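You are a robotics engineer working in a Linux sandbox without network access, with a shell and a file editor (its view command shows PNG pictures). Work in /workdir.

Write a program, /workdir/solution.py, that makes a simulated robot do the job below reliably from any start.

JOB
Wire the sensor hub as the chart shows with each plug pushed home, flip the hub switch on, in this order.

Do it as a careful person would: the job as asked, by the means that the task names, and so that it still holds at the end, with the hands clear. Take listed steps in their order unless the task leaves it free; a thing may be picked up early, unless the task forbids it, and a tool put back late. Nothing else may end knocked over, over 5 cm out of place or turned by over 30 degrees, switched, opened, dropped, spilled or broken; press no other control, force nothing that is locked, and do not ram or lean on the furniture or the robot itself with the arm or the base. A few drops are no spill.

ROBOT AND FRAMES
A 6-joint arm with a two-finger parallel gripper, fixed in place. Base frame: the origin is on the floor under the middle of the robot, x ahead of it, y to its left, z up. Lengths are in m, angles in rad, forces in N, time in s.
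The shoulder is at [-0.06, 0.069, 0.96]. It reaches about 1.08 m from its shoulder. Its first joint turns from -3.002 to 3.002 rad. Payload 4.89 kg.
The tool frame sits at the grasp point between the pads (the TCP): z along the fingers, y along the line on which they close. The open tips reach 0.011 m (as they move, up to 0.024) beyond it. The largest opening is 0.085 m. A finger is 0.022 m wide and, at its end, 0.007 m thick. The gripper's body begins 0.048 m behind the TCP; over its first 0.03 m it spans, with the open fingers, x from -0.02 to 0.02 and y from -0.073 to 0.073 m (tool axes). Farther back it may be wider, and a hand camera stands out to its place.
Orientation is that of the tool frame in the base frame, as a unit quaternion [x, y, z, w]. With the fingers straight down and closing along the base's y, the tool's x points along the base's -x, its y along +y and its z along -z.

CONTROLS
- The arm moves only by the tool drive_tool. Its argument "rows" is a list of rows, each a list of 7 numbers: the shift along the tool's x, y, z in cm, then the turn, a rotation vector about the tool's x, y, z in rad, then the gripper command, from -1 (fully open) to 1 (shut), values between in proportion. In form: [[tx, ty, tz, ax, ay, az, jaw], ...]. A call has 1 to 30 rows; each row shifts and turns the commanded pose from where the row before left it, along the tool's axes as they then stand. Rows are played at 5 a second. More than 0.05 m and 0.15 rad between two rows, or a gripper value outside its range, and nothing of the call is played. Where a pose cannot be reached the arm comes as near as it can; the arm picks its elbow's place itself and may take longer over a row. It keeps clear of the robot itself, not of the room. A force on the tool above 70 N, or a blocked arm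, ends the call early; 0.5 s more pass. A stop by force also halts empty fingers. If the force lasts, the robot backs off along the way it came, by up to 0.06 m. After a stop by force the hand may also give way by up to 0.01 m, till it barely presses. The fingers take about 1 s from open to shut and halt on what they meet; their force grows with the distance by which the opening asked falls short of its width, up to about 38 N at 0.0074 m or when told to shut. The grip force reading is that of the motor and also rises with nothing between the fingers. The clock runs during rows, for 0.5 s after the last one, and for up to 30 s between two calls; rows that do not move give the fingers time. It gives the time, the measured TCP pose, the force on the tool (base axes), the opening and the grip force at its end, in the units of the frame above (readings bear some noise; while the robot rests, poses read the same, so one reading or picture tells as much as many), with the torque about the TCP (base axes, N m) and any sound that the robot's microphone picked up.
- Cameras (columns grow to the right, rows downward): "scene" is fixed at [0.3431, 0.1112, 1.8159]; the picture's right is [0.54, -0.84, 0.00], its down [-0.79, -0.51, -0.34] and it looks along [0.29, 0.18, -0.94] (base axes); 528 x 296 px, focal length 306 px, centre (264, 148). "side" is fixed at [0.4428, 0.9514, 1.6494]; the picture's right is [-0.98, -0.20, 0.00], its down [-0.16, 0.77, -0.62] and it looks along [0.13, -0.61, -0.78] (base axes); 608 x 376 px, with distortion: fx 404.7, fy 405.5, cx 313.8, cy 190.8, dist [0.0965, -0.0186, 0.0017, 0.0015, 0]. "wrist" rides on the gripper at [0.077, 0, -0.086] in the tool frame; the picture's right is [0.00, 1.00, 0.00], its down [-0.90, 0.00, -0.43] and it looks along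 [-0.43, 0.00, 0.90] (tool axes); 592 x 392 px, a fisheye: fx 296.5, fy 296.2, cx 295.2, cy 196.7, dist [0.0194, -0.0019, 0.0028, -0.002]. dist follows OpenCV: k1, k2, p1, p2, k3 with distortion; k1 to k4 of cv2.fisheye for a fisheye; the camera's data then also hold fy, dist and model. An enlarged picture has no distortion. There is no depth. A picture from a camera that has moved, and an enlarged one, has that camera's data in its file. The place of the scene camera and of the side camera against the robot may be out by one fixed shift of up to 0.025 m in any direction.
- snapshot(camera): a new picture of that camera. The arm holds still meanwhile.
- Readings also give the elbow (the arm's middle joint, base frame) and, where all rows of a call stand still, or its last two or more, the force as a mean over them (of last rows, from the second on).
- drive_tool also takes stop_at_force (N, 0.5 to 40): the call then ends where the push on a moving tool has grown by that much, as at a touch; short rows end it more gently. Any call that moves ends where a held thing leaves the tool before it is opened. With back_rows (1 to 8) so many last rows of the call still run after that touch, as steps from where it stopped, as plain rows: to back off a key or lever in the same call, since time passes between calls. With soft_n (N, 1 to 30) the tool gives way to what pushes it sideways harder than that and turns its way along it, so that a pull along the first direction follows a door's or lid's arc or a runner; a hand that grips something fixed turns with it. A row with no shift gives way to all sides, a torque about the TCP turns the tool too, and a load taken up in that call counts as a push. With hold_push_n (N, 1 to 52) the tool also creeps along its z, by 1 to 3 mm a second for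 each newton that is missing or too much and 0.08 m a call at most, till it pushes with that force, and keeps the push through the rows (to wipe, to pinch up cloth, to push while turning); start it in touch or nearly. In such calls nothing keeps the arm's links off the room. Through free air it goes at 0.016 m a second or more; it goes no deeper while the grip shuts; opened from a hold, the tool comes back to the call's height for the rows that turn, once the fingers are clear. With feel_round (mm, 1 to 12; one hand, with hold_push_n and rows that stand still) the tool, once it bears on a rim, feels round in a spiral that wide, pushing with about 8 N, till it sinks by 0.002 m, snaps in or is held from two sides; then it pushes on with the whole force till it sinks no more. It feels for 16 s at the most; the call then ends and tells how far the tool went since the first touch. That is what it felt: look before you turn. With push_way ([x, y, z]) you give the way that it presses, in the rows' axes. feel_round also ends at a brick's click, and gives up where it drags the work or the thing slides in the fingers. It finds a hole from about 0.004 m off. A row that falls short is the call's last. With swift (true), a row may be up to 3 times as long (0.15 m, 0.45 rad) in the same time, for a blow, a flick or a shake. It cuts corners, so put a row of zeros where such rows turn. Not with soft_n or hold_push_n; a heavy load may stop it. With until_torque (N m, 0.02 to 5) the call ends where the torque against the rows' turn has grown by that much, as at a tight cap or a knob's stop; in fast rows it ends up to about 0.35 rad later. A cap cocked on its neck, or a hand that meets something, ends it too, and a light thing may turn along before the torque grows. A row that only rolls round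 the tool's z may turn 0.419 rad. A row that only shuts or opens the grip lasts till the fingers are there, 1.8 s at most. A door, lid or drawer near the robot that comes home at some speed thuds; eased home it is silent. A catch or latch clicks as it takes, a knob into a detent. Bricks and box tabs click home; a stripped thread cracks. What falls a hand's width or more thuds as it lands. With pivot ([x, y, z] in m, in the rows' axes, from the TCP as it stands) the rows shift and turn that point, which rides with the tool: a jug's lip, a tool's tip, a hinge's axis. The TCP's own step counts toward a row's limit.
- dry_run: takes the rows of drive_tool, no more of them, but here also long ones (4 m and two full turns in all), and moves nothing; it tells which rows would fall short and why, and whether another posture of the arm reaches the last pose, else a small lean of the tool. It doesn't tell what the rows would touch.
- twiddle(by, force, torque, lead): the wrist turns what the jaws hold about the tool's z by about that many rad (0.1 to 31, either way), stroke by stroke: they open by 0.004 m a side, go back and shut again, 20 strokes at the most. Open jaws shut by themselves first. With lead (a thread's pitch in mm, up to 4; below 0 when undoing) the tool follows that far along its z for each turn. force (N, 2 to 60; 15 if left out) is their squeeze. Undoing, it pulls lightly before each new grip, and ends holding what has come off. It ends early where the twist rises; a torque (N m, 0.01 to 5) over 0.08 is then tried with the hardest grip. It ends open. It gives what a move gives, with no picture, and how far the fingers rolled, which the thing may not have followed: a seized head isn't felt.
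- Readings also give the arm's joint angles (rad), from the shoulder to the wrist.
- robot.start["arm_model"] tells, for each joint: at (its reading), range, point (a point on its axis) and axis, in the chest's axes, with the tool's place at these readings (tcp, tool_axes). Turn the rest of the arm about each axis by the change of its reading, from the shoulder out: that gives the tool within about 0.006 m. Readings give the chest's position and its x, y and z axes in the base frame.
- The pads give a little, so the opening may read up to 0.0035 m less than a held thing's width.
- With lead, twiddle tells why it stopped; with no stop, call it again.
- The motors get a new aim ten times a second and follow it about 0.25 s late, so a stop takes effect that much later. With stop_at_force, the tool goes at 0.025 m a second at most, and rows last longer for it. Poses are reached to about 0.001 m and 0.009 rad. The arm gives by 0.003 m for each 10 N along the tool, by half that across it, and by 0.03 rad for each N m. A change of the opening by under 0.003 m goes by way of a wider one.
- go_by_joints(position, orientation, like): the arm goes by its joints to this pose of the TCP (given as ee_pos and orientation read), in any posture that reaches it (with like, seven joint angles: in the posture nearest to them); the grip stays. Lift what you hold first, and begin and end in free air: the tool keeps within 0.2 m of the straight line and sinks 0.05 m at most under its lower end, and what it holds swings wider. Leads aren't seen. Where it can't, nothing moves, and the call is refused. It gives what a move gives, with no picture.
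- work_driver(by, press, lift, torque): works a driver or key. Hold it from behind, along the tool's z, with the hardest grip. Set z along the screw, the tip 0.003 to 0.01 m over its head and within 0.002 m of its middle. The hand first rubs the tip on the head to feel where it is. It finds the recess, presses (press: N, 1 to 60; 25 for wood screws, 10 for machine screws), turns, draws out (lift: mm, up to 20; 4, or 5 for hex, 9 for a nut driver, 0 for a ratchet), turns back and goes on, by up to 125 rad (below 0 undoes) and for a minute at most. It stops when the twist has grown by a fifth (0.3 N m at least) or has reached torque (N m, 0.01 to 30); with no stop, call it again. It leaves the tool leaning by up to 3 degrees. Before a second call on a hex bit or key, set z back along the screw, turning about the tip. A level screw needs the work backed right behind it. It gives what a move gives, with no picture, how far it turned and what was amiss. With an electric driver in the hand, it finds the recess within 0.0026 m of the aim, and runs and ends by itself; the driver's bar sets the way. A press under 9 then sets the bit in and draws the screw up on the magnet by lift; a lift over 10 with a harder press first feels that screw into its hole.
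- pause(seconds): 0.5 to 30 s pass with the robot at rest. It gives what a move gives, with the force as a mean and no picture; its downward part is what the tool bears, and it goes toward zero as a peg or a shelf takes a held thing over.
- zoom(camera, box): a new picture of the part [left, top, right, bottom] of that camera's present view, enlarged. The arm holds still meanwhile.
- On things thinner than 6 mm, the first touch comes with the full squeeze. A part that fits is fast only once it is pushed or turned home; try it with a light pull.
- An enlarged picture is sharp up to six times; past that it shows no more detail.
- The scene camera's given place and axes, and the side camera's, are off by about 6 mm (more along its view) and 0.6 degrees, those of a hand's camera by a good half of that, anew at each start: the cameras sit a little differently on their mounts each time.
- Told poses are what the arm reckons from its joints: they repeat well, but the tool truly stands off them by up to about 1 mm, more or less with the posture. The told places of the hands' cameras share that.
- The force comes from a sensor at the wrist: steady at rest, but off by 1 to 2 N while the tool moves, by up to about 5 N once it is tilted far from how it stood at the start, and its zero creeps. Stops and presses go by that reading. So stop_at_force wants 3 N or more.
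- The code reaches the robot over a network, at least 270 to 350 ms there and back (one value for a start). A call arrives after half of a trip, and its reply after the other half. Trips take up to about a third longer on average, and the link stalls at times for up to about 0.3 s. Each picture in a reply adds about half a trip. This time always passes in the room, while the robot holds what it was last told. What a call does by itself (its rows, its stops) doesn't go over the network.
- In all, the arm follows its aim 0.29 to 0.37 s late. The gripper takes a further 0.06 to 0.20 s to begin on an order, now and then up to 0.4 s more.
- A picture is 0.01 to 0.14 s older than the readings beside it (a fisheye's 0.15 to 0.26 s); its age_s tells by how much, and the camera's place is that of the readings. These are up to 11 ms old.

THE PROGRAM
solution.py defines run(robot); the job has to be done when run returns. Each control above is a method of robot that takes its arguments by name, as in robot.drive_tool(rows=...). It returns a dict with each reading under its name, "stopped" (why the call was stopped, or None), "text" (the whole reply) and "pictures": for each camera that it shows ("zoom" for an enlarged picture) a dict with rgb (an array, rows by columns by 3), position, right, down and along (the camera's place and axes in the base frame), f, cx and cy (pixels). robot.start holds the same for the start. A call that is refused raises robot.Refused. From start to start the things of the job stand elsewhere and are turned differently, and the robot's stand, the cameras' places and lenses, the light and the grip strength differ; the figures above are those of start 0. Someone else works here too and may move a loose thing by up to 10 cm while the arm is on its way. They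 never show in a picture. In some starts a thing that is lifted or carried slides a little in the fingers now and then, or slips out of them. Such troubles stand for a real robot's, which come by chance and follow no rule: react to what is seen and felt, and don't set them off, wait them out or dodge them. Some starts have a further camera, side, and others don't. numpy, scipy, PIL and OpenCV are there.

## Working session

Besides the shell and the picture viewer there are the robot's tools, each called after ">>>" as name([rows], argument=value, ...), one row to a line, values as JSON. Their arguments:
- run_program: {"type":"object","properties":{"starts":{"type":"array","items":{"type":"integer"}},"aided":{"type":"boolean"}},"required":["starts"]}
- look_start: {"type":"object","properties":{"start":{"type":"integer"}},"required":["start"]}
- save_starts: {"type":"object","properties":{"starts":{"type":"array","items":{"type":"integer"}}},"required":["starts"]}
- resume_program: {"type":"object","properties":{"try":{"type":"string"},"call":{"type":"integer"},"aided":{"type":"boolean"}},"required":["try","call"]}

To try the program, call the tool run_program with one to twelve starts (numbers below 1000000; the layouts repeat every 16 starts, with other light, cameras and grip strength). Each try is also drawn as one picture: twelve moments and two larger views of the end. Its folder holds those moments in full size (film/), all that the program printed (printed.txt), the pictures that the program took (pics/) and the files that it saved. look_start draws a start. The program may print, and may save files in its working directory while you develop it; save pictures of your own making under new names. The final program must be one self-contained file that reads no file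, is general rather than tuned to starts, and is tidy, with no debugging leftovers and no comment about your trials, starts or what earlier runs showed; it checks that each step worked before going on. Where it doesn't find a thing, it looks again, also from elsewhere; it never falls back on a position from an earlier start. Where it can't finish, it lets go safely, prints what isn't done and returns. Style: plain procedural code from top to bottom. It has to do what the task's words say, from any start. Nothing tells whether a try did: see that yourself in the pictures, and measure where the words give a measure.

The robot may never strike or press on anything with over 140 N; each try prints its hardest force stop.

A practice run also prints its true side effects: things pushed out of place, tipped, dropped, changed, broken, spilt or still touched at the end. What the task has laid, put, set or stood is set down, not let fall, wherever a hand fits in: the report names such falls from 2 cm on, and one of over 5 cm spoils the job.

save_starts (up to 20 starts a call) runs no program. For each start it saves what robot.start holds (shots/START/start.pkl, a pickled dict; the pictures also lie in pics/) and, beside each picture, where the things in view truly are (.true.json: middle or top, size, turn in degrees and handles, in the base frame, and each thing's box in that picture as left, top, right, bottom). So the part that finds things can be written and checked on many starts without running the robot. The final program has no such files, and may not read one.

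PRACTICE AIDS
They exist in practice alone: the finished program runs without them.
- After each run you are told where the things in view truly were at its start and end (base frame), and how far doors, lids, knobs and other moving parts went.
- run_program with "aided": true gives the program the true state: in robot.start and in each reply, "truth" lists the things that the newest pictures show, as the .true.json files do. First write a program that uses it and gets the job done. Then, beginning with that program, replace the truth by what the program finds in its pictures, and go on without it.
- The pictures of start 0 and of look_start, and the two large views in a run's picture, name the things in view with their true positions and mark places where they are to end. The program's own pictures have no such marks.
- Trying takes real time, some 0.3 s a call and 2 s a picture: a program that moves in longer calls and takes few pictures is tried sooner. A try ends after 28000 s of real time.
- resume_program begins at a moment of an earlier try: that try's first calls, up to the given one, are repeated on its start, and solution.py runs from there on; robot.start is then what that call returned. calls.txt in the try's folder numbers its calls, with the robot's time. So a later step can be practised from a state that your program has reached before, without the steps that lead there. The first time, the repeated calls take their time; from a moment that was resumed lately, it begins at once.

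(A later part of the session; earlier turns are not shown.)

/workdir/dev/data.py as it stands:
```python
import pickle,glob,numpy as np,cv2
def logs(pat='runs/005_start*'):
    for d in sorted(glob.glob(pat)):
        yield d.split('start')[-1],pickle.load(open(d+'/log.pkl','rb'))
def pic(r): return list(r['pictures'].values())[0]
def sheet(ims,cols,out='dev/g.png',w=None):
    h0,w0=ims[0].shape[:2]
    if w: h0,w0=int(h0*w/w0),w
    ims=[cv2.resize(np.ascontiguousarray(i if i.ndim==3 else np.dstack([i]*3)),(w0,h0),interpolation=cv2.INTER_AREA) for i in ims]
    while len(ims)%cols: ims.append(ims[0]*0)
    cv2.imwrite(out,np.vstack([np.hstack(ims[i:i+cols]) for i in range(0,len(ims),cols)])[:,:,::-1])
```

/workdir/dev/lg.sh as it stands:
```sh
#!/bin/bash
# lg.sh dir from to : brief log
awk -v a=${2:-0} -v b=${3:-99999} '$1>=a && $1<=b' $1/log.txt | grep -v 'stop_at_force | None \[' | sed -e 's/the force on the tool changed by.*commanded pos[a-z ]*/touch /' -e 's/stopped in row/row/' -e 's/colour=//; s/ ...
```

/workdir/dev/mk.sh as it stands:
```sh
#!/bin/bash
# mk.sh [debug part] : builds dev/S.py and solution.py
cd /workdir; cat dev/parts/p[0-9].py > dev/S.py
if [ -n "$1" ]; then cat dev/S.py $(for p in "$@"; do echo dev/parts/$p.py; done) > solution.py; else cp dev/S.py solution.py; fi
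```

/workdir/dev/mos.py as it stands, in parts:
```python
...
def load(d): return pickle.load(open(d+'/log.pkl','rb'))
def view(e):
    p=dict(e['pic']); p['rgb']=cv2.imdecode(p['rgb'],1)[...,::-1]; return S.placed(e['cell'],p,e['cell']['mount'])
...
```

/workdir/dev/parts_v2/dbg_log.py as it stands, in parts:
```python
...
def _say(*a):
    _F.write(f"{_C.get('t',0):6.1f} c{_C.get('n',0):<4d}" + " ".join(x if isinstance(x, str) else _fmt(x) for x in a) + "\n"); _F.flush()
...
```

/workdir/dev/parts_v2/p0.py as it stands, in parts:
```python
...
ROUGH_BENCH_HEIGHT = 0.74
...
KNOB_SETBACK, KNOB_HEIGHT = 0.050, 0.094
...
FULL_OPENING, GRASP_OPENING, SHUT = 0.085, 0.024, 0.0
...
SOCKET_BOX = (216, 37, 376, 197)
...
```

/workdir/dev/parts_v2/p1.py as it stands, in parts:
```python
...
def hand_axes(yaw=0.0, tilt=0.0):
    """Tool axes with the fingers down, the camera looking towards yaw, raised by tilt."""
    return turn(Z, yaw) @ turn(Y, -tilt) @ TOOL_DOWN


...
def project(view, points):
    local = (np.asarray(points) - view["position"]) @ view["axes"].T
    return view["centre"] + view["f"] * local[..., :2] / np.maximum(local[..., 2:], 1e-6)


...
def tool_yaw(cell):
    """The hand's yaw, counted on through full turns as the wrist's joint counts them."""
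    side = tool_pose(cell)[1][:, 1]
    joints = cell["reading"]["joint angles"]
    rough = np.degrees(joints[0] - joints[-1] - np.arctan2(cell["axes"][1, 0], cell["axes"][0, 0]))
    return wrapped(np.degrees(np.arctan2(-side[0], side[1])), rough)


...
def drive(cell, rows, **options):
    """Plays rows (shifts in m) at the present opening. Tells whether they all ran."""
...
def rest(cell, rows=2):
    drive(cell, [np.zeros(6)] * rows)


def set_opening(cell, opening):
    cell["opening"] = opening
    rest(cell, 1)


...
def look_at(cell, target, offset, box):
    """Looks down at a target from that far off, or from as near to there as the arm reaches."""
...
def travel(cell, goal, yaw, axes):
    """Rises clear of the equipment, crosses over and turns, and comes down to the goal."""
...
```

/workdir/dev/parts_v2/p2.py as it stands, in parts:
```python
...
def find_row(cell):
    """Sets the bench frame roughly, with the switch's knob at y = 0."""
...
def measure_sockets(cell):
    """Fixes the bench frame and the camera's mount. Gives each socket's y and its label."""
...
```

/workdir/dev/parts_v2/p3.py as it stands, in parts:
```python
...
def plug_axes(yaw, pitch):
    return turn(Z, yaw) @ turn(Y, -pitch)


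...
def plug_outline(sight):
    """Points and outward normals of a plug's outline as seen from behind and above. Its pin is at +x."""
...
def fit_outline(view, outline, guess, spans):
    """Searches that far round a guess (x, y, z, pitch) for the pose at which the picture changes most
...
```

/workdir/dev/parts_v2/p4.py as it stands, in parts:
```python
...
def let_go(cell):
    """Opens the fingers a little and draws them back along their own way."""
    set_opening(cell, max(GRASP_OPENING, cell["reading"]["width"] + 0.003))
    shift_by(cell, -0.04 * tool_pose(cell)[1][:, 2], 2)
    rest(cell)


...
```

View /workdir/runs/009_start51/film.png

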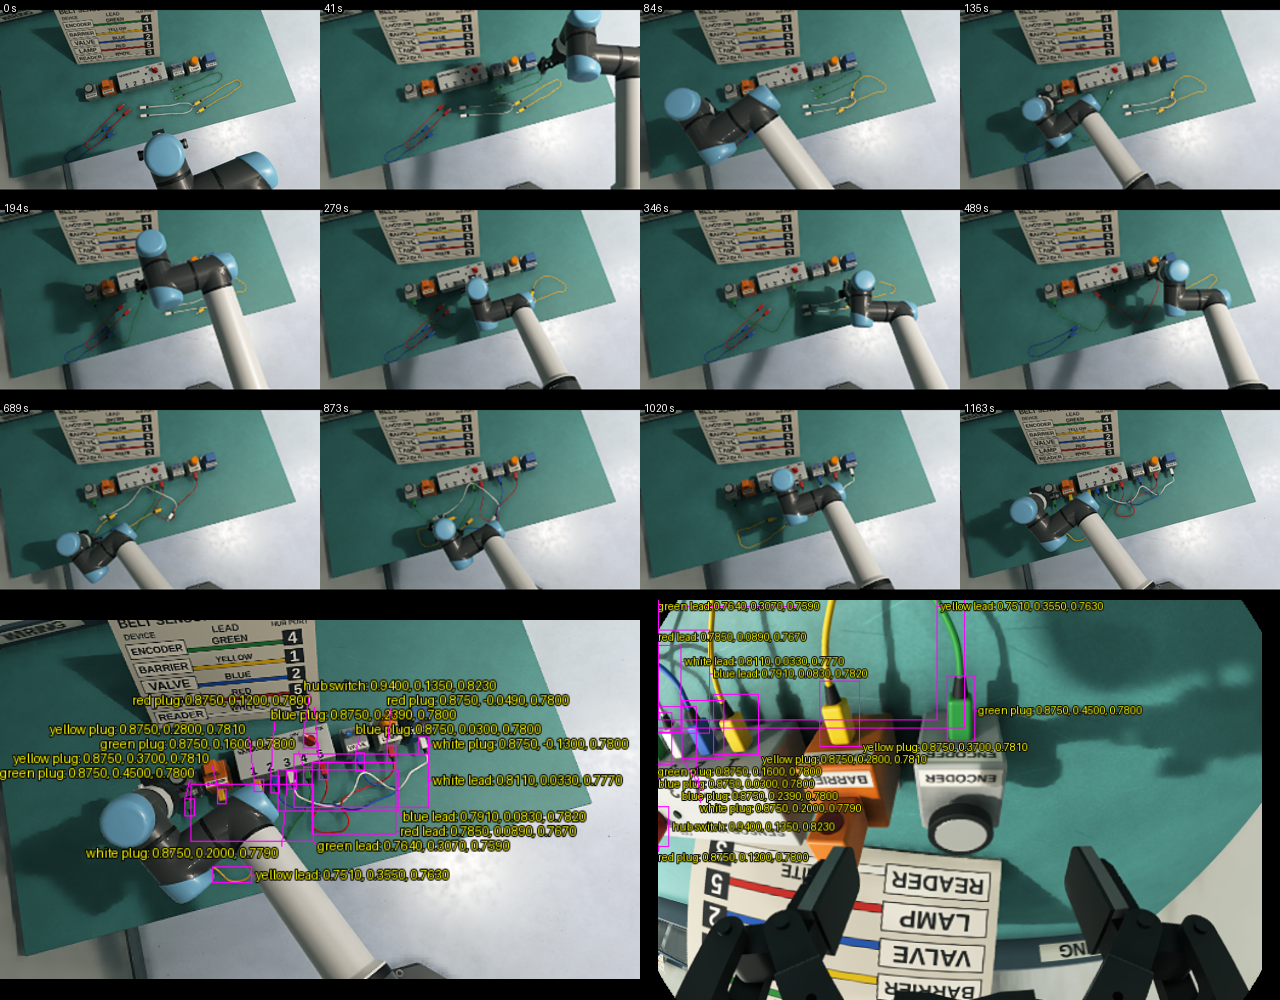

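```bash
cd /workdir; cat dev/mos.py; cat dev/t13.py; for s in 50 52 53; do echo == $s; dev/lg.sh runs/009_start$s 0 2000 200 | grep -v -e survey -e hole_seen -e 'next_plug' | cut -c1-150 | awk '/fit_outline/{ if ($0 ~ /0\.[0-4][0-9][0-9]\) rel/) print; next} /plug_in .* True/{next} /close_look \{/{next} /touch : snap/{next} /take True.*ready=True/{next} {print}'; done
```

```text
import sys; sys.path.insert(0,'dev')
from data import *
import S
def load(d): return pickle.load(open(d+'/log.pkl','rb'))
def view(e):
    p=dict(e['pic']); p['rgb']=cv2.imdecode(p['rgb'],1)[...,::-1]; return S.placed(e['cell'],p,e['cell']['mount'])
def mosaic(es,step=0.002):
    pts=S.sheet_points([0.03,0.56,0.0075],-S.Y,-S.X,1.0,0.38,step)
    out=np.zeros(pts.shape,np.uint8); best=np.full(pts.shape[:2],9.)
    for e in es:
        v=view(e); im=S.sample(v,pts,cv2.GaussianBlur(v['rgb'],(0,0),step/0.002*0.7))
        d=np.linalg.norm(pts[...,:2]-v['position'][:2],axis=-1)+9*(im.max(-1)==0)
        out[d<best]=im[d<best]; best=np.minimum(best,d)
    return out
def surveys(L):
    out=[];cur=[]
    for e in L+[None]:
        if e and e['box']==tuple(S.SURVEY_BOX) and 'wiring' in e['cell'] and len(cur)<3: cur.append(e)
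        else:
            if cur: out.append(cur)
            cur=[e] if e and e['box']==tuple(S.SURVEY_BOX) and 'wiring' in e['cell'] else []
    return out
if __name__=='__main__':
    ims=[]
    for a in sys.argv[1:]:
        d,*r=a.split(':'); su=surveys(load('runs/'+d))
        if r: lo,hi=map(int,r); su=[s for s in su if lo<=s[-1]['n']<=hi]
        for es in su:
            m=mosaic(es); cv2.putText(m,d[-3:]+' c%d'%es[-1]['n'],(3,183),0,0.5,(200,0,200),2); ims.append(m)
    sheet(ims,3)
import sys,time; sys.path.insert(0,'dev')
from mos import *
np.set_printoptions(precision=1,suppress=True,linewidth=200)
def tplugs(e):
    c=e['cell']; return [(x['name'].split()[0],(np.array(x['centre'])-c['origin'])@c['axes']) for x in e['truth'] if x['name'].endswith('plug')]
mode=sys.argv[1]
for d in sys.argv[2:]:
    L=load('runs/'+d)
    if 's' in mode:
      for es in surveys(L)[:22]:
        cell=dict(es[-1]['cell']); it=iter(es)
        S.look_at=lambda *a: view(next(it)); ys=[view(e)['position'][1] for e in es]
        S.tool_pose=lambda c:(np.array([0,9 if ys[0]>ys[-1] else -9,0]),None)
        cols=[c for c in S.COLOURS if S.free_sockets(cell,c)]
        P=S.survey(cell,cols,0); T={(c,tuple(q.round(3))) for e in es for c,q in tplugs(e) if c in cols and not(abs(q[2]-.04)<.003 and q[0]>-.02)}
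        out=[]
        for p in P:
            dd=min([np.linalg.norm((p['middle']-q)[:2]) for c,q in T if c==p['colour']]+[9])
            if dd>.015: out.append('FALSE %s %s %.2f'%(p['colour'],p['middle'][:2]*1000,p['score']))
        for c,q in T:
            if not any(p['colour']==c and np.linalg.norm((p['middle']-q)[:2])<.015 for p in P) and q[2]>-.02: out.append('miss %s %s'%(c,np.array(q)*1000))
        if out: print(d,es[-1]['n'],*out)
    if 'h' in mode:
      res=[]
      for e in L:
        if e['box']!=tuple(S.HAND_BOX): continue
        v=view(e); pos,ax=e['pose']; c,t=min(tplugs(e),key=lambda q:np.linalg.norm(q[1]-pos)); g=np.append(pos+ax[:,2]*.018,0)
        pose,sc=S.fit_outline(v,S.plug_outline(g[:3]-v['position']),g,[0.012,0.002,0.009,25])
        y=min(e['cell']['sockets'],key=lambda y:abs(y-pos[1])); h=S.hole_seen(v,y)-[0,y,.04]
        res.append([*((t-pose[:3])*1000),pose[3],sc*100,*h[1:]*1000])
      print(d,len(res),np.median(res,0),np.std(res,0),np.min(res,0),np.max(res,0))
== 50
   3.2 c2   find_row
  22.8 c14  measure_sockets [-265.5 -185.4 -105.3 -15.3 24.6 64.6 104.6 144.6 234.6 314.5]
  26.7 c16  read_chart
  54.1 c26        stop_at_force | row 7: touch [-59.4 269.6 41.0] F 0 0 1 w 24.0
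  59.9 c30  take False {yaw=84.0 point=[-57.2 269.0 2.0] cost=6.3 ready=False way=0} tilt 4 w 26.7
  59.9 c30  draw_back red 0.080
  88.6 c42  take True {yaw=88.0 point=[-59.6 209.6 2.0] cost=6.8 ready=False way=0} tilt 0 w 3.9
 100.4 c47  draw_back red 0.080
 128.6 c59  take True {yaw=80.0 point=[-128.5 61.8 2.0] cost=4.7 ready=False way=0} tilt 0 w 3.3
 146.7 c64  draw_back white -0.240
 284.2 c119       stop_at_force | row 9: touch [-247.2 -257.1 24.7] F -1 -0 2 w 23.7
 288.4 c122 take True {yaw=60.0 point=[-247.1 -256.9 2.0] cost=6.9 ready=False way=0} tilt 0 w 3.6
 300.4 c127 draw_back yellow -0.070
 325.3 c137       stop_at_force | row 9: touch [-127.4 -175.1 24.9] F -1 -1 1 w 23.7
 329.9 c140 take True {yaw=88.0 point=[-127.4 -175.1 2.0] cost=4.8 ready=False way=0} tilt 0 w 3.9
 348.6 c145 draw_back white -0.250
 377.2 c157       stop_at_force | row 9: touch [-168.1 -157.1 24.8] F -1 -0 0 w 24.3
 381.8 c160 take True {yaw=-69.4 point=[-168.1 -157.3 2.0] cost=6.3 ready=False way=0} tilt 0 w 3.9
 394.4 c165 lay_out [-152.8 -68.9 66.9]
 422.7 c177 take True {yaw=-64.0 point=[-99.1 -333.2 2.0] cost=4.7 ready=False way=0} tilt 0 w 3.9
 435.7 c182 draw_back white -0.090
 464.1 c194       stop_at_force | row 8: touch [-148.3 -259.2 37.7] F -0 -1 2 w 23.7
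 469.9 c198 take False {yaw=-85.2 point=[-148.0 -265.7 8.7] cost=3.4 ready=True lean=15.0 way=1} tilt 14 w 26.7
 525.3 c216 fit_outline ([-59.0 65.9 38.1 -5.8] 0.488) rel [-4.0 1.2 -1.9 -5.8] err [2.2 -0.1 -2.1]
 530.5 c218       stop_at_force | row 4: touch [-33.1 64.2 57.7] F -1 1 3 w 14.7
 535.9 c219       feel | row 5: it sank and bears again, or is held from two sides; the commanded pose i heard: snap [-19.6 64.5 63.1] F 0 1 -1 w 14.7
 587.1 c241       stop_at_force | row 5: touch [-31.5 -265.5 59.2] F -2 -0 0 w 14.7
 593.0 c242       feel | row 5: it sank and bears again, or is held from two sides; the commanded pose i heard: snap [-19.6 -265.9 61.9] F -2 0 0 w 14
 937.0 c378       stop_at_force | row 5: touch [-31.4 144.7 58.6] F -2 -1 -0 w 14.7
 942.7 c379       feel | row 5: it sank and bears again, or is held from two sides; the commanded pose i heard: snap [-19.0 144.3 61.8] F -3 1 0 w 14.
 950.7 c384 fit_outline ([-14.8 -263.9 40.0 0.0] 0.435) rel [5.2 1.6 0.0 0.0] err [-0.2 -0.4 1.0]
 955.5 c388 fit_outline ([-14.8 -105.0 40.0 0.0] 0.491) rel [5.2 0.3 0.0 0.0] err [-0.1 -0.3 1.0]
 962.4 c394 fit_outline ([-14.2 64.5 40.0 0.0] 0.442) rel [5.8 -0.2 0.0 0.0] err [-0.5 0.2 1.0]
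== 52
   3.0 c2   find_row
  21.5 c14  measure_sockets [-262.7 -182.7 -102.8 -12.8 27.1 67.1 107.0 147.0 237.0 317.0]
  25.4 c16  read_chart
  56.6 c28  take True {yaw=-88.0 point=[-146.3 445.2 2.0] cost=4.8 ready=False way=0} tilt 0 w 3.5
  68.8 c33  draw_back blue 0.090
  92.7 c43        stop_at_force | row 10: the force on the tool changed by as much as was asked; the commanded po [-208.4 -29.4 25.5] F 0 0 1 w 23.5
  97.0 c46  take True {yaw=76.0 point=[-208.7 -29.2 2.0] cost=4.8 ready=False way=0} tilt 0 w 3.5
 105.5 c48        stop_at_force | row 4: touch [-199.7 -149.0 40.6] F 0 0 2 w 3.5
 111.2 c52  draw_back white -0.120
 213.7 c94        stop_at_force | None heard: snap [-26.6 27.8 61.3] F -17 1 2 w 14.8
 245.6 c109 take True {yaw=64.0 point=[-242.3 -341.1 2.0] cost=4.8 ready=False way=0} tilt 0 w 3.5
 256.8 c114 draw_back yellow -0.050
 281.6 c124       stop_at_force | row 9: touch [-204.3 -139.2 25.3] F 1 1 0 w 24.4
 286.1 c127 take True {yaw=-88.0 point=[-204.2 -139.2 2.0] cost=5.3 ready=False way=0} tilt 0 w 2.3
 299.8 c129       stop_at_force | row 6: touch [-199.7 -379.0 29.6] F 0 1 1 w 2.3
 305.6 c133 draw_back white -0.240
 365.0 c153       stop_at_force | row 5: touch [-26.4 -182.1 63.2] F 0 1 3 w 15.1
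 375.6 c154       feel | row 5: it sank and bears again, or is held from two sides; the commanded pose i heard: snap [-14.7 -180.8 65.9] F -2 0 0 w 15
 646.9 c265 line_up False
 653.2 c267       stop_at_force | row 12: the force on the tool changed by as much as was asked; the commanded po [-94.5 147.0 32.8] F 1 0 0 w 14.8
 658.9 c271 plug_in yellow False
 753.3 c311 fit_outline ([-54.4 66.3 36.7 -5.8] 0.488) rel [0.6 -0.8 -3.3 -5.8] err [0.3 0.7 1.8]
 802.4 c333 line_up False
 808.7 c335       stop_at_force | row 12: the force on the tool changed by as much as was asked; the commanded po [-94.7 -262.9 34.4] F -0 0 1 w 14.8
 814.8 c339 plug_in white False
 861.7 c363 fit_outline ([-14.3 -262.8 40.0 0.0] 0.441) rel [5.7 -0.2 0.0 0.0] err [0.4 0.9 1.5]
 872.8 c373 fit_outline ([-14.6 66.9 40.0 0.0] 0.440) rel [5.4 -0.2 0.0 0.0] err [0.5 1.2 1.5]
== 53
   3.2 c2   find_row
  21.6 c14  measure_sockets [-265.5 -185.6 -105.4 -15.4 24.5 64.6 104.7 144.6 234.7 314.7]
  25.4 c16  read_chart
  52.1 c26        stop_at_force | row 10: the force on the tool changed by as much as was asked; the commanded po [-176.8 -72.4 25.3] F 0 0 0 w 23.6
  56.4 c29  take True {yaw=-80.0 point=[-176.3 -72.5 2.0] cost=4.8 ready=False way=0} tilt 0 w 4.0
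  69.1 c34  draw_back white -0.110
 189.3 c87  draw_back yellow -0.080
 205.4 c95  draw_back yellow -0.080
 232.0 c107 take True {yaw=-88.0 point=[-181.7 -182.3 2.0] cost=4.7 ready=False way=0} tilt 0 w 4.0
 249.9 c112 draw_back white -0.240
 335.1 c147       stop_at_force | row 9: touch [-118.3 37.0 27.7] F -0 0 2 w 24.4
 339.4 c150 take True {yaw=16.2 point=[-118.8 37.6 2.0] cost=8.0 ready=False way=0} tilt 0 w 3.6
 351.4 c155 lay_out [-209.7 38.2 67.3]
 447.7 c195 fit_outline ([-55.2 64.9 37.4 -5.8] 0.486) rel [-0.2 0.2 -2.6 -5.8] err [0.5 0.1 0.8]
 480.6 c212       stop_at_force | row 10: the force on the tool changed by as much as was asked; the commanded po [-33.9 -129.8 27.1] F -0 1 0 w 23.6
 500.1 c220       stop_at_force | row 5: touch [-33.0 -266.0 57.9] F -3 1 -0 w 14.8
 505.5 c221       feel | row 5: it sank and bears again, or is held from two sides; the commanded pose i heard: snap [-21.0 -265.3 61.3] F -4 0 -0 w 1
 567.0 c244       stop_at_force | row 5: touch [-33.0 -105.0 60.3] F -2 1 1 w 15.2
 570.9 c245       feel | row 5: it sank and bears again, or is held from two sides; the commanded pose i heard: snap [-21.0 -105.3 62.4] F -2 1 0 w 14
 621.9 c268       stop_at_force | row 5: touch [-33.2 105.0 58.0] F -3 1 -0 w 14.8
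 627.6 c269       feel | row 5: it sank and bears again, or is held from two sides; the commanded pose i heard: snap [-20.9 104.6 61.0] F -2 1 0 w 14.
 717.2 c307       stop_at_force | row 8: touch [-185.3 -180.0 39.5] F -1 0 1 w 23.6
 722.8 c311 take False {yaw=-84.7 point=[-185.0 -188.5 10.0] cost=0.462 ready=True lean=15.0 way=1} tilt 16 w 26.8
 776.6 c331       stop_at_force | row 5: touch [-31.7 144.8 59.7] F -3 1 -0 w 15.2
 782.1 c332       feel | row 5: it sank and bears again, or is held from two sides; the commanded pose i heard: snap [-19.6 144.7 62.6] F -2 1 -1 w 15
 789.9 c337 fit_outline ([-14.6 -265.2 40.0 0.0] 0.447) rel [5.4 0.3 0.0 0.0] err [-0.9 0.2 2.2]
 794.3 c341 fit_outline ([-14.6 -105.0 40.0 0.0] 0.491) rel [5.4 0.4 0.0 0.0] err [-1.0 0.0 2.2]
 800.9 c347 fit_outline ([-14.7 64.4 40.0 0.0] 0.457) rel [5.3 -0.2 0.0 0.0] err [-1.0 0.6 1.2]
```

```bash
cd /workdir; cat > dev/t14.py <<'E'
import sys,time; sys.path.insert(0,'dev')
from mos import *
np.set_printoptions(precision=1,suppress=True,linewidth=200)
def tplugs(e):
    c=e['cell']; return [(x['name'].split()[0],(np.array(x['centre'])-c['origin'])@c['axes']) for x in e['truth'] if x['name'].endswith('plug')]
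ims=[]
for a in sys.argv[1:]:
    d,*ns=a.split(':')
    for e in load('runs/'+d):
        if e['box']!=tuple(S.HAND_BOX) or (ns and str(e['n']) not in ns): continue
        v=view(e); pos,ax=e['pose']; y=min(e['cell']['sockets'],key=lambda y:abs(y-pos[1]))
        g=np.array([-0.055,y,0.04,0]); ol=S.plug_outline(g[:3]-v['position'])
        pose,sc=S.fit_outline(v,ol,g,[0.012,0.002,0.009,25])
        im=v['rgb'].copy()
        for p in S.project(v,pose[:3]+ol[0]@S.plug_axes(0,pose[3]).T): cv2.circle(im,tuple(p.astype(int)),1,(255,0,255),-1)
        cv2.putText(im,'%s %d %.2f %.0f'%(d[-2:],e['n'],sc,pose[3]),(3,20),0,0.7,(255,0,255),2)
        ims.append(cv2.resize(im,(400,400),interpolation=cv2.INTER_AREA))
sheet(ims,4)
E
python3 dev/t14.py 009_start51:74:97:177:245:52:432 009_start52:265:333
```

```text
(no output)
```

View /workdir/dev/g.png

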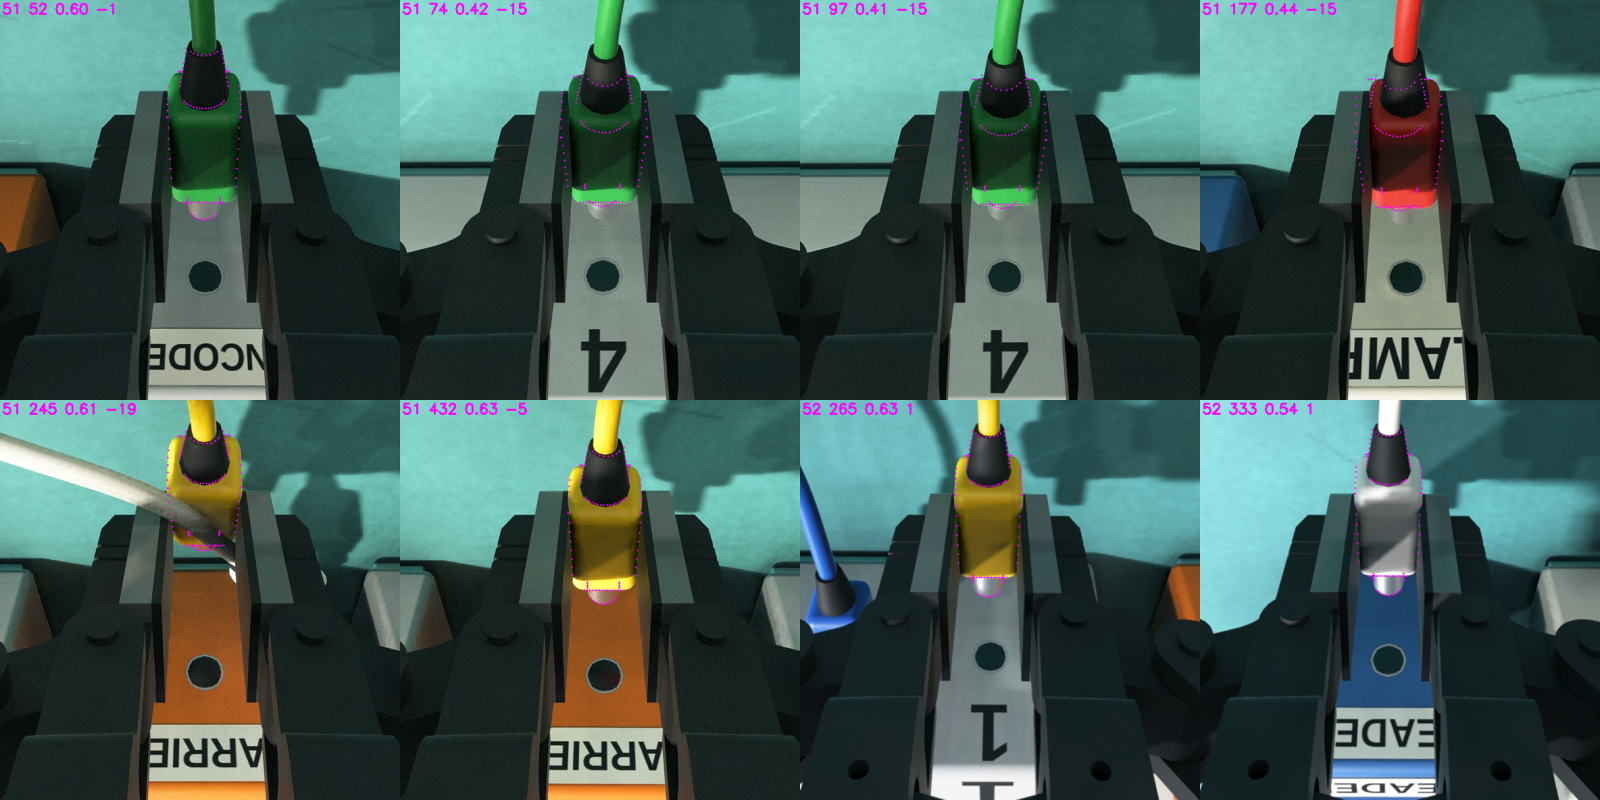

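```bash
cd /workdir; dev/lg.sh runs/009_start52 620 660 250;  dev/lg.sh runs/009_start52 775 850 250; dev/lg.sh runs/009_start53 170 232 250; dev/lg.sh runs/009_start53 455 490 250;  dev/lg.sh runs/009_start53 700 725 250
```

```text
 626.6 c261 take True {yaw=-74.4 point=[-163.8 -206.1 10.3] cost=0.808 ready=True lean=15.0 way=1} tilt 14 w 15.1
 646.9 c265 fit_outline ([-57.6 146.4 36.6 1.2] 0.632) rel [-2.6 -0.6 -3.4 1.2] err [1.4 0.6 0.9]
 646.9 c265 hole_seen [0.0 0.0 0.0]
 646.9 c265 line_up False
 653.2 c267       stop_at_force | row 12: the force on the tool changed by as much as was asked; the commanded po [-94.5 147.0 32.8] F 1 0 0 w 14.8
 658.9 c271 plug_in yellow False
 781.0 c326 close_look {white [-201.9 -167.1 11.3] yaw=-46.8 pitch=1.8 score=0.938} err [1.0 1.0 -1.9]
 790.4 c330 take True {yaw=-46.8 point=[-200.5 -168.6 11.4] cost=0.451 ready=True lean=15.0 way=1} tilt 17 w 14.8
 802.4 c333 fit_outline ([-58.1 -262.7 35.9 0.8] 0.536) rel [-3.1 0.0 -4.1 0.8] err [3.3 0.7 -0.4]
 802.4 c333 hole_seen [0.0 -0.2 0.1]
 802.4 c333 line_up False
 808.7 c335       stop_at_force | row 12: the force on the tool changed by as much as was asked; the commanded po [-94.7 -262.9 34.4] F -0 0 1 w 14.8
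 814.8 c339 plug_in white False
 825.0 c345 survey w(-100,-268,-44;0.93)
 825.0 c345 next_plug white [-100.0 -267.9] -0.263 -110
 832.6 c349 close_look {white [-100.5 -267.6 13.6] yaw=-45.1 pitch=1.2 score=0.897} err [0.7 0.5 -3.1]
 842.4 c353 take True {yaw=-45.1 point=[-101.2 -266.8 13.6] cost=0 ready=True lean=15.0 way=1} tilt 16 w 14.8
 849.6 c356 fit_outline ([-57.3 -263.4 37.4 2.2] 0.553) rel [-2.3 -0.8 -2.6 2.2] err [2.5 0.4 0.1]
 849.6 c356 hole_seen [0.0 -0.2 0.1]
 170.6 c76        stop_at_force | row 8: touch : snap [-20.4 24.7 59.6] F -1 1 2 w 14.8
 174.7 c79  plug_in green True
 186.2 c85  survey b(-161,275,-84;0.97) b(-201,271,-84;0.96) r(-99,118,-116;0.93) r(-70,99,-120;0.93) w(-152,15,92;0.98) w(-179,13,92;0.98) y(-171,-244,28;0.92) y(-211,-115,56;0.96)
 189.3 c87  draw_back yellow -0.080
 200.2 c93  survey b(-162,275,-84;0.98) b(-202,271,-84;0.97) r(-99,118,-116;0.95) r(-70,99,-120;0.94) w(-152,15,92;1.01) w(-178,13,92;1.00) y(-171,-243,28;0.97) y(-212,-114,56;0.95)
 205.4 c95  draw_back yellow -0.080
 216.2 c101 survey b(-201,271,-84;1.00) b(-161,274,-84;1.00) r(-99,117,-116;0.96) r(-69,98,-116;0.95) w(-152,15,92;1.02) w(-179,12,92;1.02) y(-171,-243,28;0.96) y(-211,-113,60;0.90)
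 232.0 c107 take True {yaw=-88.0 point=[-181.7 -182.3 2.0] cost=4.7 ready=False way=0} tilt 0 w 4.0
 457.2 c200 plug_in white True
 468.3 c206 survey b(-201,271,-84;0.98) b(-161,275,-84;0.97) w(-26,-127,20;0.92) y(-181,-341,-36;0.96) y(-238,-155,44;0.85)
 468.3 c206 next_plug white [-25.9 -126.7] -0.266 -110
 474.5 c210 close_look {white [-28.0 -128.0 8.9] yaw=20.1 pitch=1.2 score=0.887} err [-0.6 1.0 -0.7]
 480.6 c212       stop_at_force | row 10: the force on the tool changed by as much as was asked; the commanded po [-33.9 -129.8 27.1] F -0 1 0 w 23.6
 484.8 c215 take True {yaw=20.1 point=[-29.0 -128.4 8.8] cost=0 ready=True lean=15.0 way=1} tilt 16 w 14.8
 704.7 c301 survey y(-185,-186,-84;0.90)
 704.7 c301 next_plug yellow [-184.9 -186.4] 0.145 -110
 709.9 c305 close_look {yellow [-185.1 -186.5 9.9] yaw=-84.7 pitch=0.637 score=0.929} err [-0.4 0.4 -1.7]
 717.2 c307       stop_at_force | row 8: touch [-185.3 -180.0 39.5] F -1 0 1 w 23.6
 722.8 c311 take False {yaw=-84.7 point=[-185.0 -188.5 10.0] cost=0.462 ready=True lean=15.0 way=1} tilt 16 w 26.8
```

```bash
cd /workdir; cat dev/parts/dbg_exp1.py | head -60; ls runs; tail -5 runs/009_start52/calls.txt
```

```text
def run(robot):
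    t = {x["name"]: x for x in robot.start["truth"]}
    sw = t["hub switch"]; c = sw.get("centre") or sw.get("top")
    cell = {"robot": robot, "reading": robot.start, "opening": FULL_OPENING, "heard": [], "mount": np.zeros(6),
            "origin": np.array([c[0] - .05, c[1], .74]), "axes": np.eye(3), "plugged": {}, "tried": [], "setbacks": [],
            "sockets": np.array([-.33, -.25, -.17, -.08, -.04, 0, .04, .08, .17, .25]) + .065}
    ps = [np.array(x["centre"]) - cell["origin"] for x in robot.start["truth"] if x["name"] == "yellow plug"]
    plug = close_look(cell, {"colour": "yellow", "middle": max(ps, key=lambda p: p[0])})
    hold = choose_hold(cell, plug, 0)
    print(take(cell, hold), hold["yaw"])
    p, axes = tool_pose(cell)
    def shot(tag):
        rest(cell, 6)
        v = placed(cell, robot.start["pictures"]["side"]); u = project(v, np.array([-.15, -.15, .2]))
        r = robot.zoom(camera="side", box=[int(u[0] - 110), int(max(u[1] - 110, 0)), int(u[0] + 110), int(max(u[1] - 110, 0) + 220)])
        tr = [(x["name"][7], np.round(np.array(x["centre"]) - cell["origin"], 3).tolist()) for x in r["truth"] if x["name"].startswith("yellow")]
        print(tag, np.round(tool_pose(cell)[0], 3), tr, np.round(cell["reading"]["contact_force"], 2))
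    for z in (.08, .14, .20, .28, .36, .46):
        move(cell, (np.array([p[0], p[1], z]), axes), step=.02); shot(z)
    move(cell, (np.array([-.13, -.35, .46]), axes), step=.02); shot("over")
    for y, z in ((-.33, .36), (-.25, .26), (-.12, .15), (.0, .06)):
        move(cell, (np.array([-.13, y, z]), axes), step=.015); shot("lay")
    set_down(cell)
    look_from(cell, [-.145, -.15, .42], 0, -10, SURVEY_BOX)
002_start0
003_start0
004_start0
005_start16
005_start17
005_start18
005_start19
005_start20
005_start21
005_start22
005_start23
005_start24
005_start25
005_start26
005_start27
006_start28
006_start29
006_start30
006_start31
006_start34
006_start36
007_start48
007_start49
008_start0
009_start50
009_start51
009_start52
009_start53
377 877.3 s zoom
378 879.4 s drive_tool
379 879.7 s zoom
380 881.9 s drive_tool
381 882.2 s zoom
```

```bash
cd /workdir; cat > dev/parts/dbg_exp2.py <<'E'


def _run(robot):
    cell = {"robot": robot, "reading": robot.start, "opening": FULL_OPENING, "heard": [],
            "mount": np.zeros(6), "origin": np.array([0, 0, ROUGH_BENCH_HEIGHT]), "axes": np.eye(3),
            "plugged": {}, "tried": [], "setbacks": [], "drawn": []}
    find_row(cell)
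    cell["sockets"], labels = measure_sockets(cell)
    knob = np.array([KNOB_SETBACK, cell["sockets"][3] + .015, KNOB_HEIGHT])
    look_at(cell, knob, [-0.02, 0, 0.2], SOCKET_BOX)
    look_at(cell, knob, [-0.14, 0, 0.1], SOCKET_BOX)
    cell["opening"] = 0.03
    travel(cell, knob * [1, 1, 0] + .105 * Z, 45, hand_axes(45))
    set_opening(cell, SHUT); rest(cell)
    _say("w", cell["reading"]["width"] * 1000, cell["reading"]["contact_force"], cell["reading"]["torque"])
    drive(cell, [[0, 0, 0, 0, 0, .06]] * 28, until_torque=.4)
    _say("yaw", tool_yaw(cell), cell["reading"]["contact_force"], cell["reading"]["torque"])
    let_go(cell)
    look_at(cell, knob, [-0.02, 0, 0.2], SOCKET_BOX)
    look_at(cell, knob, [-0.14, 0, 0.1], SOCKET_BOX)
E
dev/mk.sh dbg_log dbg_exp2
```

```text
(no output)
```

>>> run_program(starts=[54,55,56,57], aided=true)

```text
start 54: the program ran to its end; ended at 53 s after 29 calls; force stops 0; side effects: none; picture: runs/010_start54/film.png
truly, at the start (base frame, m): green lead middle [0.738, 0.132, 0.744]; green plug middle [0.742, 0.272, 0.748], turned -108.0 degrees; green plug middle [0.78, 0.26, 0.747], turned 70.0 degrees; yellow lead middle [0.681, -0.031, 0.743]; yellow plug middle [0.637, 0.1, 0.747], turned 93.0 degrees; yellow plug middle [0.676, 0.107, 0.747], turned 102.0 degrees; blue lead middle [0.638, 0.652, 0.743]; blue plug middle [0.671, 0.519, 0.747], turned 113.0 degrees; blue plug middle [0.708, 0.534, 0.747], turned 120.0 degrees; red lead middle [0.764, 0.531, 0.743]; red plug middle [0.724, 0.399, 0.747], turned 88.0 degrees; red plug middle [0.763, 0.393, 0.747], turned 80.0 degrees; white lead middle [0.691, 0.284, 0.743]; white plug middle [0.624, 0.404, 0.747], turned 110.0 degrees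; white plug middle [0.661, 0.419, 0.747], turned 115.0 degrees; hub switch middle [0.89, 0.235, 0.823], turned to 0.0 degrees (shut 0.0, open 90.0)
truly, at the end (base frame, m): green lead middle [0.738, 0.132, 0.744]; green plug middle [0.742, 0.272, 0.748], turned -108.0 degrees; green plug middle [0.78, 0.26, 0.747], turned 70.0 degrees; yellow lead middle [0.681, -0.031, 0.743]; yellow plug middle [0.637, 0.1, 0.747], turned 93.0 degrees; yellow plug middle [0.676, 0.107, 0.747], turned 102.0 degrees; blue lead middle [0.638, 0.652, 0.743]; blue plug middle [0.671, 0.519, 0.747], turned 113.0 degrees; blue plug middle [0.708, 0.534, 0.747], turned 120.0 degrees; red lead middle [0.764, 0.531, 0.743]; red plug middle [0.724, 0.399, 0.747], turned 88.0 degrees; red plug middle [0.763, 0.393, 0.747], turned 80.0 degrees; white lead middle [0.691, 0.284, 0.743]; white plug middle [0.624, 0.404, 0.747], turned 110.0 degrees; white plug middle [0.661, 0.419, 0.747], turned 115.0 degrees; hub switch middle [0.89, 0.234, 0.823], turned to 90.0 degrees (shut 0.0, open 90.0)
truly, parts that move: hub switch turns from 0 (shut) to 90 (open) degrees: 0 at the start, 0 to 90 on the way, 90 at the end
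plugged 0 setbacks [] t 52.0

start 55: the program ran to its end; ended at 56 s after 29 calls; force stops 0; side effects: none; picture: runs/010_start55/film.png
truly, at the start (base frame, m): green lead middle [0.718, 0.003, 0.743]; green plug middle [0.675, 0.134, 0.747], turned 99.0 degrees; green plug middle [0.715, 0.141, 0.747], turned 101.0 degrees; yellow lead middle [0.657, -0.211, 0.743]; yellow plug middle [0.605, -0.083, 0.747], turned 96.0 degrees; yellow plug middle [0.644, -0.074, 0.747], turned 105.0 degrees; blue lead middle [0.677, 0.552, 0.743]; blue plug middle [0.602, 0.436, 0.747], turned 66.0 degrees; blue plug middle [0.639, 0.419, 0.747], turned 78.0 degrees; red lead middle [0.691, 0.375, 0.743]; red plug middle [0.7, 0.235, 0.747], turned 114.0 degrees; red plug middle [0.737, 0.251, 0.747], turned 118.0 degrees; white lead middle [0.565, 0.139, 0.743]; white plug middle [0.607, 0.27, 0.747], turned 44.0 degrees; white plug middle [0.643, 0.252, 0.747], turned 52.0 degrees; hub switch middle [0.84, 0.135, 0.823], turned to 0.0 degrees (shut 0.0, open 90.0)
truly, at the end (base frame, m): green lead middle [0.718, 0.003, 0.743]; green plug middle [0.675, 0.134, 0.747], turned 99.0 degrees; green plug middle [0.715, 0.141, 0.747], turned 101.0 degrees; yellow lead middle [0.657, -0.211, 0.743]; yellow plug middle [0.605, -0.083, 0.747], turned 96.0 degrees; yellow plug middle [0.644, -0.074, 0.747], turned 105.0 degrees; blue lead middle [0.677, 0.552, 0.743]; blue plug middle [0.602, 0.436, 0.747], turned 66.0 degrees; blue plug middle [0.639, 0.419, 0.747], turned 78.0 degrees; red lead middle [0.691, 0.375, 0.743]; red plug middle [0.7, 0.235, 0.747], turned 114.0 degrees; red plug middle [0.737, 0.251, 0.747], turned 118.0 degrees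; white lead middle [0.565, 0.139, 0.743]; white plug middle [0.607, 0.27, 0.747], turned 44.0 degrees; white plug middle [0.643, 0.252, 0.747], turned 52.0 degrees; hub switch middle [0.84, 0.135, 0.823], turned to 90.0 degrees (shut 0.0, open 90.0)
truly, parts that move: hub switch turns from 0 (shut) to 90 (open) degrees: 0 at the start, 0 to 90 on the way, 90 at the end
plugged 0 setbacks [] t 55.1

start 56: the program ran to its end; ended at 52 s after 29 calls; force stops 0; side effects: none; picture: runs/010_start56/film.png
truly, at the start (base frame, m): green lead middle [0.745, -0.031, 0.743]; green plug middle [0.742, 0.109, 0.747], turned 78.0 degrees; green plug middle [0.781, 0.099, 0.747], turned 74.0 degrees; yellow lead middle [0.695, -0.147, 0.743]; yellow plug middle [0.666, -0.012, 0.747], turned 87.0 degrees; yellow plug middle [0.706, -0.009, 0.747], turned 95.0 degrees; blue lead middle [0.693, 0.645, 0.743]; blue plug middle [0.646, 0.516, 0.747], turned 79.0 degrees; blue plug middle [0.686, 0.508, 0.747], turned 86.0 degrees; red lead middle [0.738, 0.501, 0.743]; red plug middle [0.737, 0.363, 0.747], turned 104.0 degrees; red plug middle [0.776, 0.368, 0.747], turned 96.0 degrees; white lead middle [0.627, 0.171, 0.743]; white plug middle [0.685, 0.296, 0.747], turned 51.0 degrees; white plug middle [0.718, 0.274, 0.747], turned 53.0 degrees; hub switch middle [0.89, 0.185, 0.823], turned to 0.0 degrees (shut 0.0, open 90.0)
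truly, at the end (base frame, m): green lead middle [0.745, -0.031, 0.743]; green plug middle [0.742, 0.109, 0.747], turned 78.0 degrees; green plug middle [0.781, 0.099, 0.747], turned 74.0 degrees; yellow lead middle [0.695, -0.147, 0.743]; yellow plug middle [0.666, -0.012, 0.747], turned 87.0 degrees; yellow plug middle [0.706, -0.009, 0.747], turned 95.0 degrees; blue lead middle [0.693, 0.645, 0.743]; blue plug middle [0.646, 0.516, 0.747], turned 79.0 degrees; blue plug middle [0.686, 0.508, 0.747], turned 86.0 degrees; red lead middle [0.738, 0.501, 0.743]; red plug middle [0.737, 0.363, 0.747], turned 104.0 degrees; red plug middle [0.776, 0.368, 0.747], turned 96.0 degrees; white lead middle [0.627, 0.171, 0.743]; white plug middle [0.685, 0.296, 0.747], turned 51.0 degrees; white plug middle [0.718, 0.274, 0.747], turned 53.0 degrees; hub switch middle [0.89, 0.184, 0.823], turned to 90.0 degrees (shut 0.0, open 90.0)
truly, parts that move: hub switch turns from 0 (shut) to 90 (open) degrees: 0 at the start, 0 to 90 on the way, 90 at the end
plugged 0 setbacks [] t 51.9

start 57: the program ran to its end; ended at 54 s after 29 calls; force stops 0; side effects: none; picture: runs/010_start57/film.png
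truly, at the start (base frame, m): green lead middle [0.676, 0.112, 0.744]; green plug middle [0.676, 0.25, 0.748], turned -94.0 degrees; green plug middle [0.711, 0.245, 0.747], turned 46.0 degrees; yellow lead middle [0.563, -0.076, 0.743]; yellow plug middle [0.588, 0.06, 0.747], turned 60.0 degrees; yellow plug middle [0.626, 0.048, 0.747], turned 62.0 degrees; blue lead middle [0.68, 0.64, 0.743]; blue plug middle [0.666, 0.503, 0.747], turned 93.0 degrees; blue plug middle [0.706, 0.504, 0.747], turned 102.0 degrees; red lead middle [0.688, 0.505, 0.744]; red plug middle [0.683, 0.369, 0.747], turned 100.0 degrees; red plug middle [0.723, 0.372, 0.747], turned 94.0 degrees; white lead middle [0.642, 0.204, 0.743]; white plug middle [0.579, 0.323, 0.747], turned 41.0 degrees; white plug middle [0.615, 0.341, 0.747], turned 120.0 degrees; hub switch middle [0.84, 0.235, 0.823], turned to 0.0 degrees (shut 0.0, open 90.0)
truly, at the end (base frame, m): green lead middle [0.676, 0.112, 0.744]; green plug middle [0.676, 0.25, 0.748], turned -94.0 degrees; green plug middle [0.711, 0.245, 0.747], turned 46.0 degrees; yellow lead middle [0.563, -0.076, 0.743]; yellow plug middle [0.588, 0.06, 0.747], turned 60.0 degrees; yellow plug middle [0.626, 0.048, 0.747], turned 62.0 degrees; blue lead middle [0.68, 0.64, 0.743]; blue plug middle [0.666, 0.503, 0.747], turned 93.0 degrees; blue plug middle [0.706, 0.504, 0.747], turned 102.0 degrees; red lead middle [0.688, 0.505, 0.744]; red plug middle [0.683, 0.369, 0.747], turned 100.0 degrees; red plug middle [0.723, 0.372, 0.747], turned 94.0 degrees; white lead middle [0.642, 0.204, 0.743]; white plug middle [0.579, 0.323, 0.747], turned 41.0 degrees; white plug middle [0.615, 0.341, 0.747], turned 120.0 degrees; hub switch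 middle [0.84, 0.235, 0.823], turned to 90.0 degrees (shut 0.0, open 90.0)
truly, parts that move: hub switch turns from 0 (shut) to 90 (open) degrees: 0 at the start, 0 to 90 on the way, 90 at the end
plugged 0 setbacks [] t 53.3
```

```bash
cd /workdir; cat runs/010_start54/log.txt runs/010_start55/log.txt; cat > dev/t15.py <<'E'
import sys,time; sys.path.insert(0,'dev')
from mos import *
ims=[]
for s in (54,55,56,57):
    for e in load('runs/010_start%d'%s)[-4:]:
        ims.append(cv2.resize(view(e)['rgb'],(340,340),interpolation=cv2.INTER_AREA))
sheet(ims,4)
E
python3 dev/t15.py
```

```text
   2.8 c2   find_row
  21.4 c14  measure_sockets [-267.3 -187.5 -107.5 -17.6 22.3 62.3 102.3 142.3 232.2 312.2]
  35.4 c21  w 8.8 (0.900 -1.5 1.0) (-0.080 0.060 0.010)
  41.9 c22        until_torque | stopped in row 28: the torque grew by the amount asked; the commanded pose is now the meas heard: click [50.4 -2.1 105.9] F 1 1 0 w 9.2
  41.9 c22  yaw -45.2 (0.600 0.900 0.400) (-0.070 -0.090 0.210)
   3.7 c2   find_row
  23.0 c14  measure_sockets [-265.2 -185.1 -105.2 -15.2 24.8 64.8 104.9 144.7 234.9 314.9]
  37.8 c21  w 8.7 (2.0 -1.2 1.3) (-0.380 0.170 0.010)
  44.3 c22        until_torque | stopped in row 28: the torque grew by the amount asked; the commanded pose is now the meas heard: click [50.2 -1.6 105.3] F -0 0 0 w 9.2
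  44.3 c22  yaw -45.3 (-0.500 0.100 0.100) (-0.060 -0.100 0.340)
```

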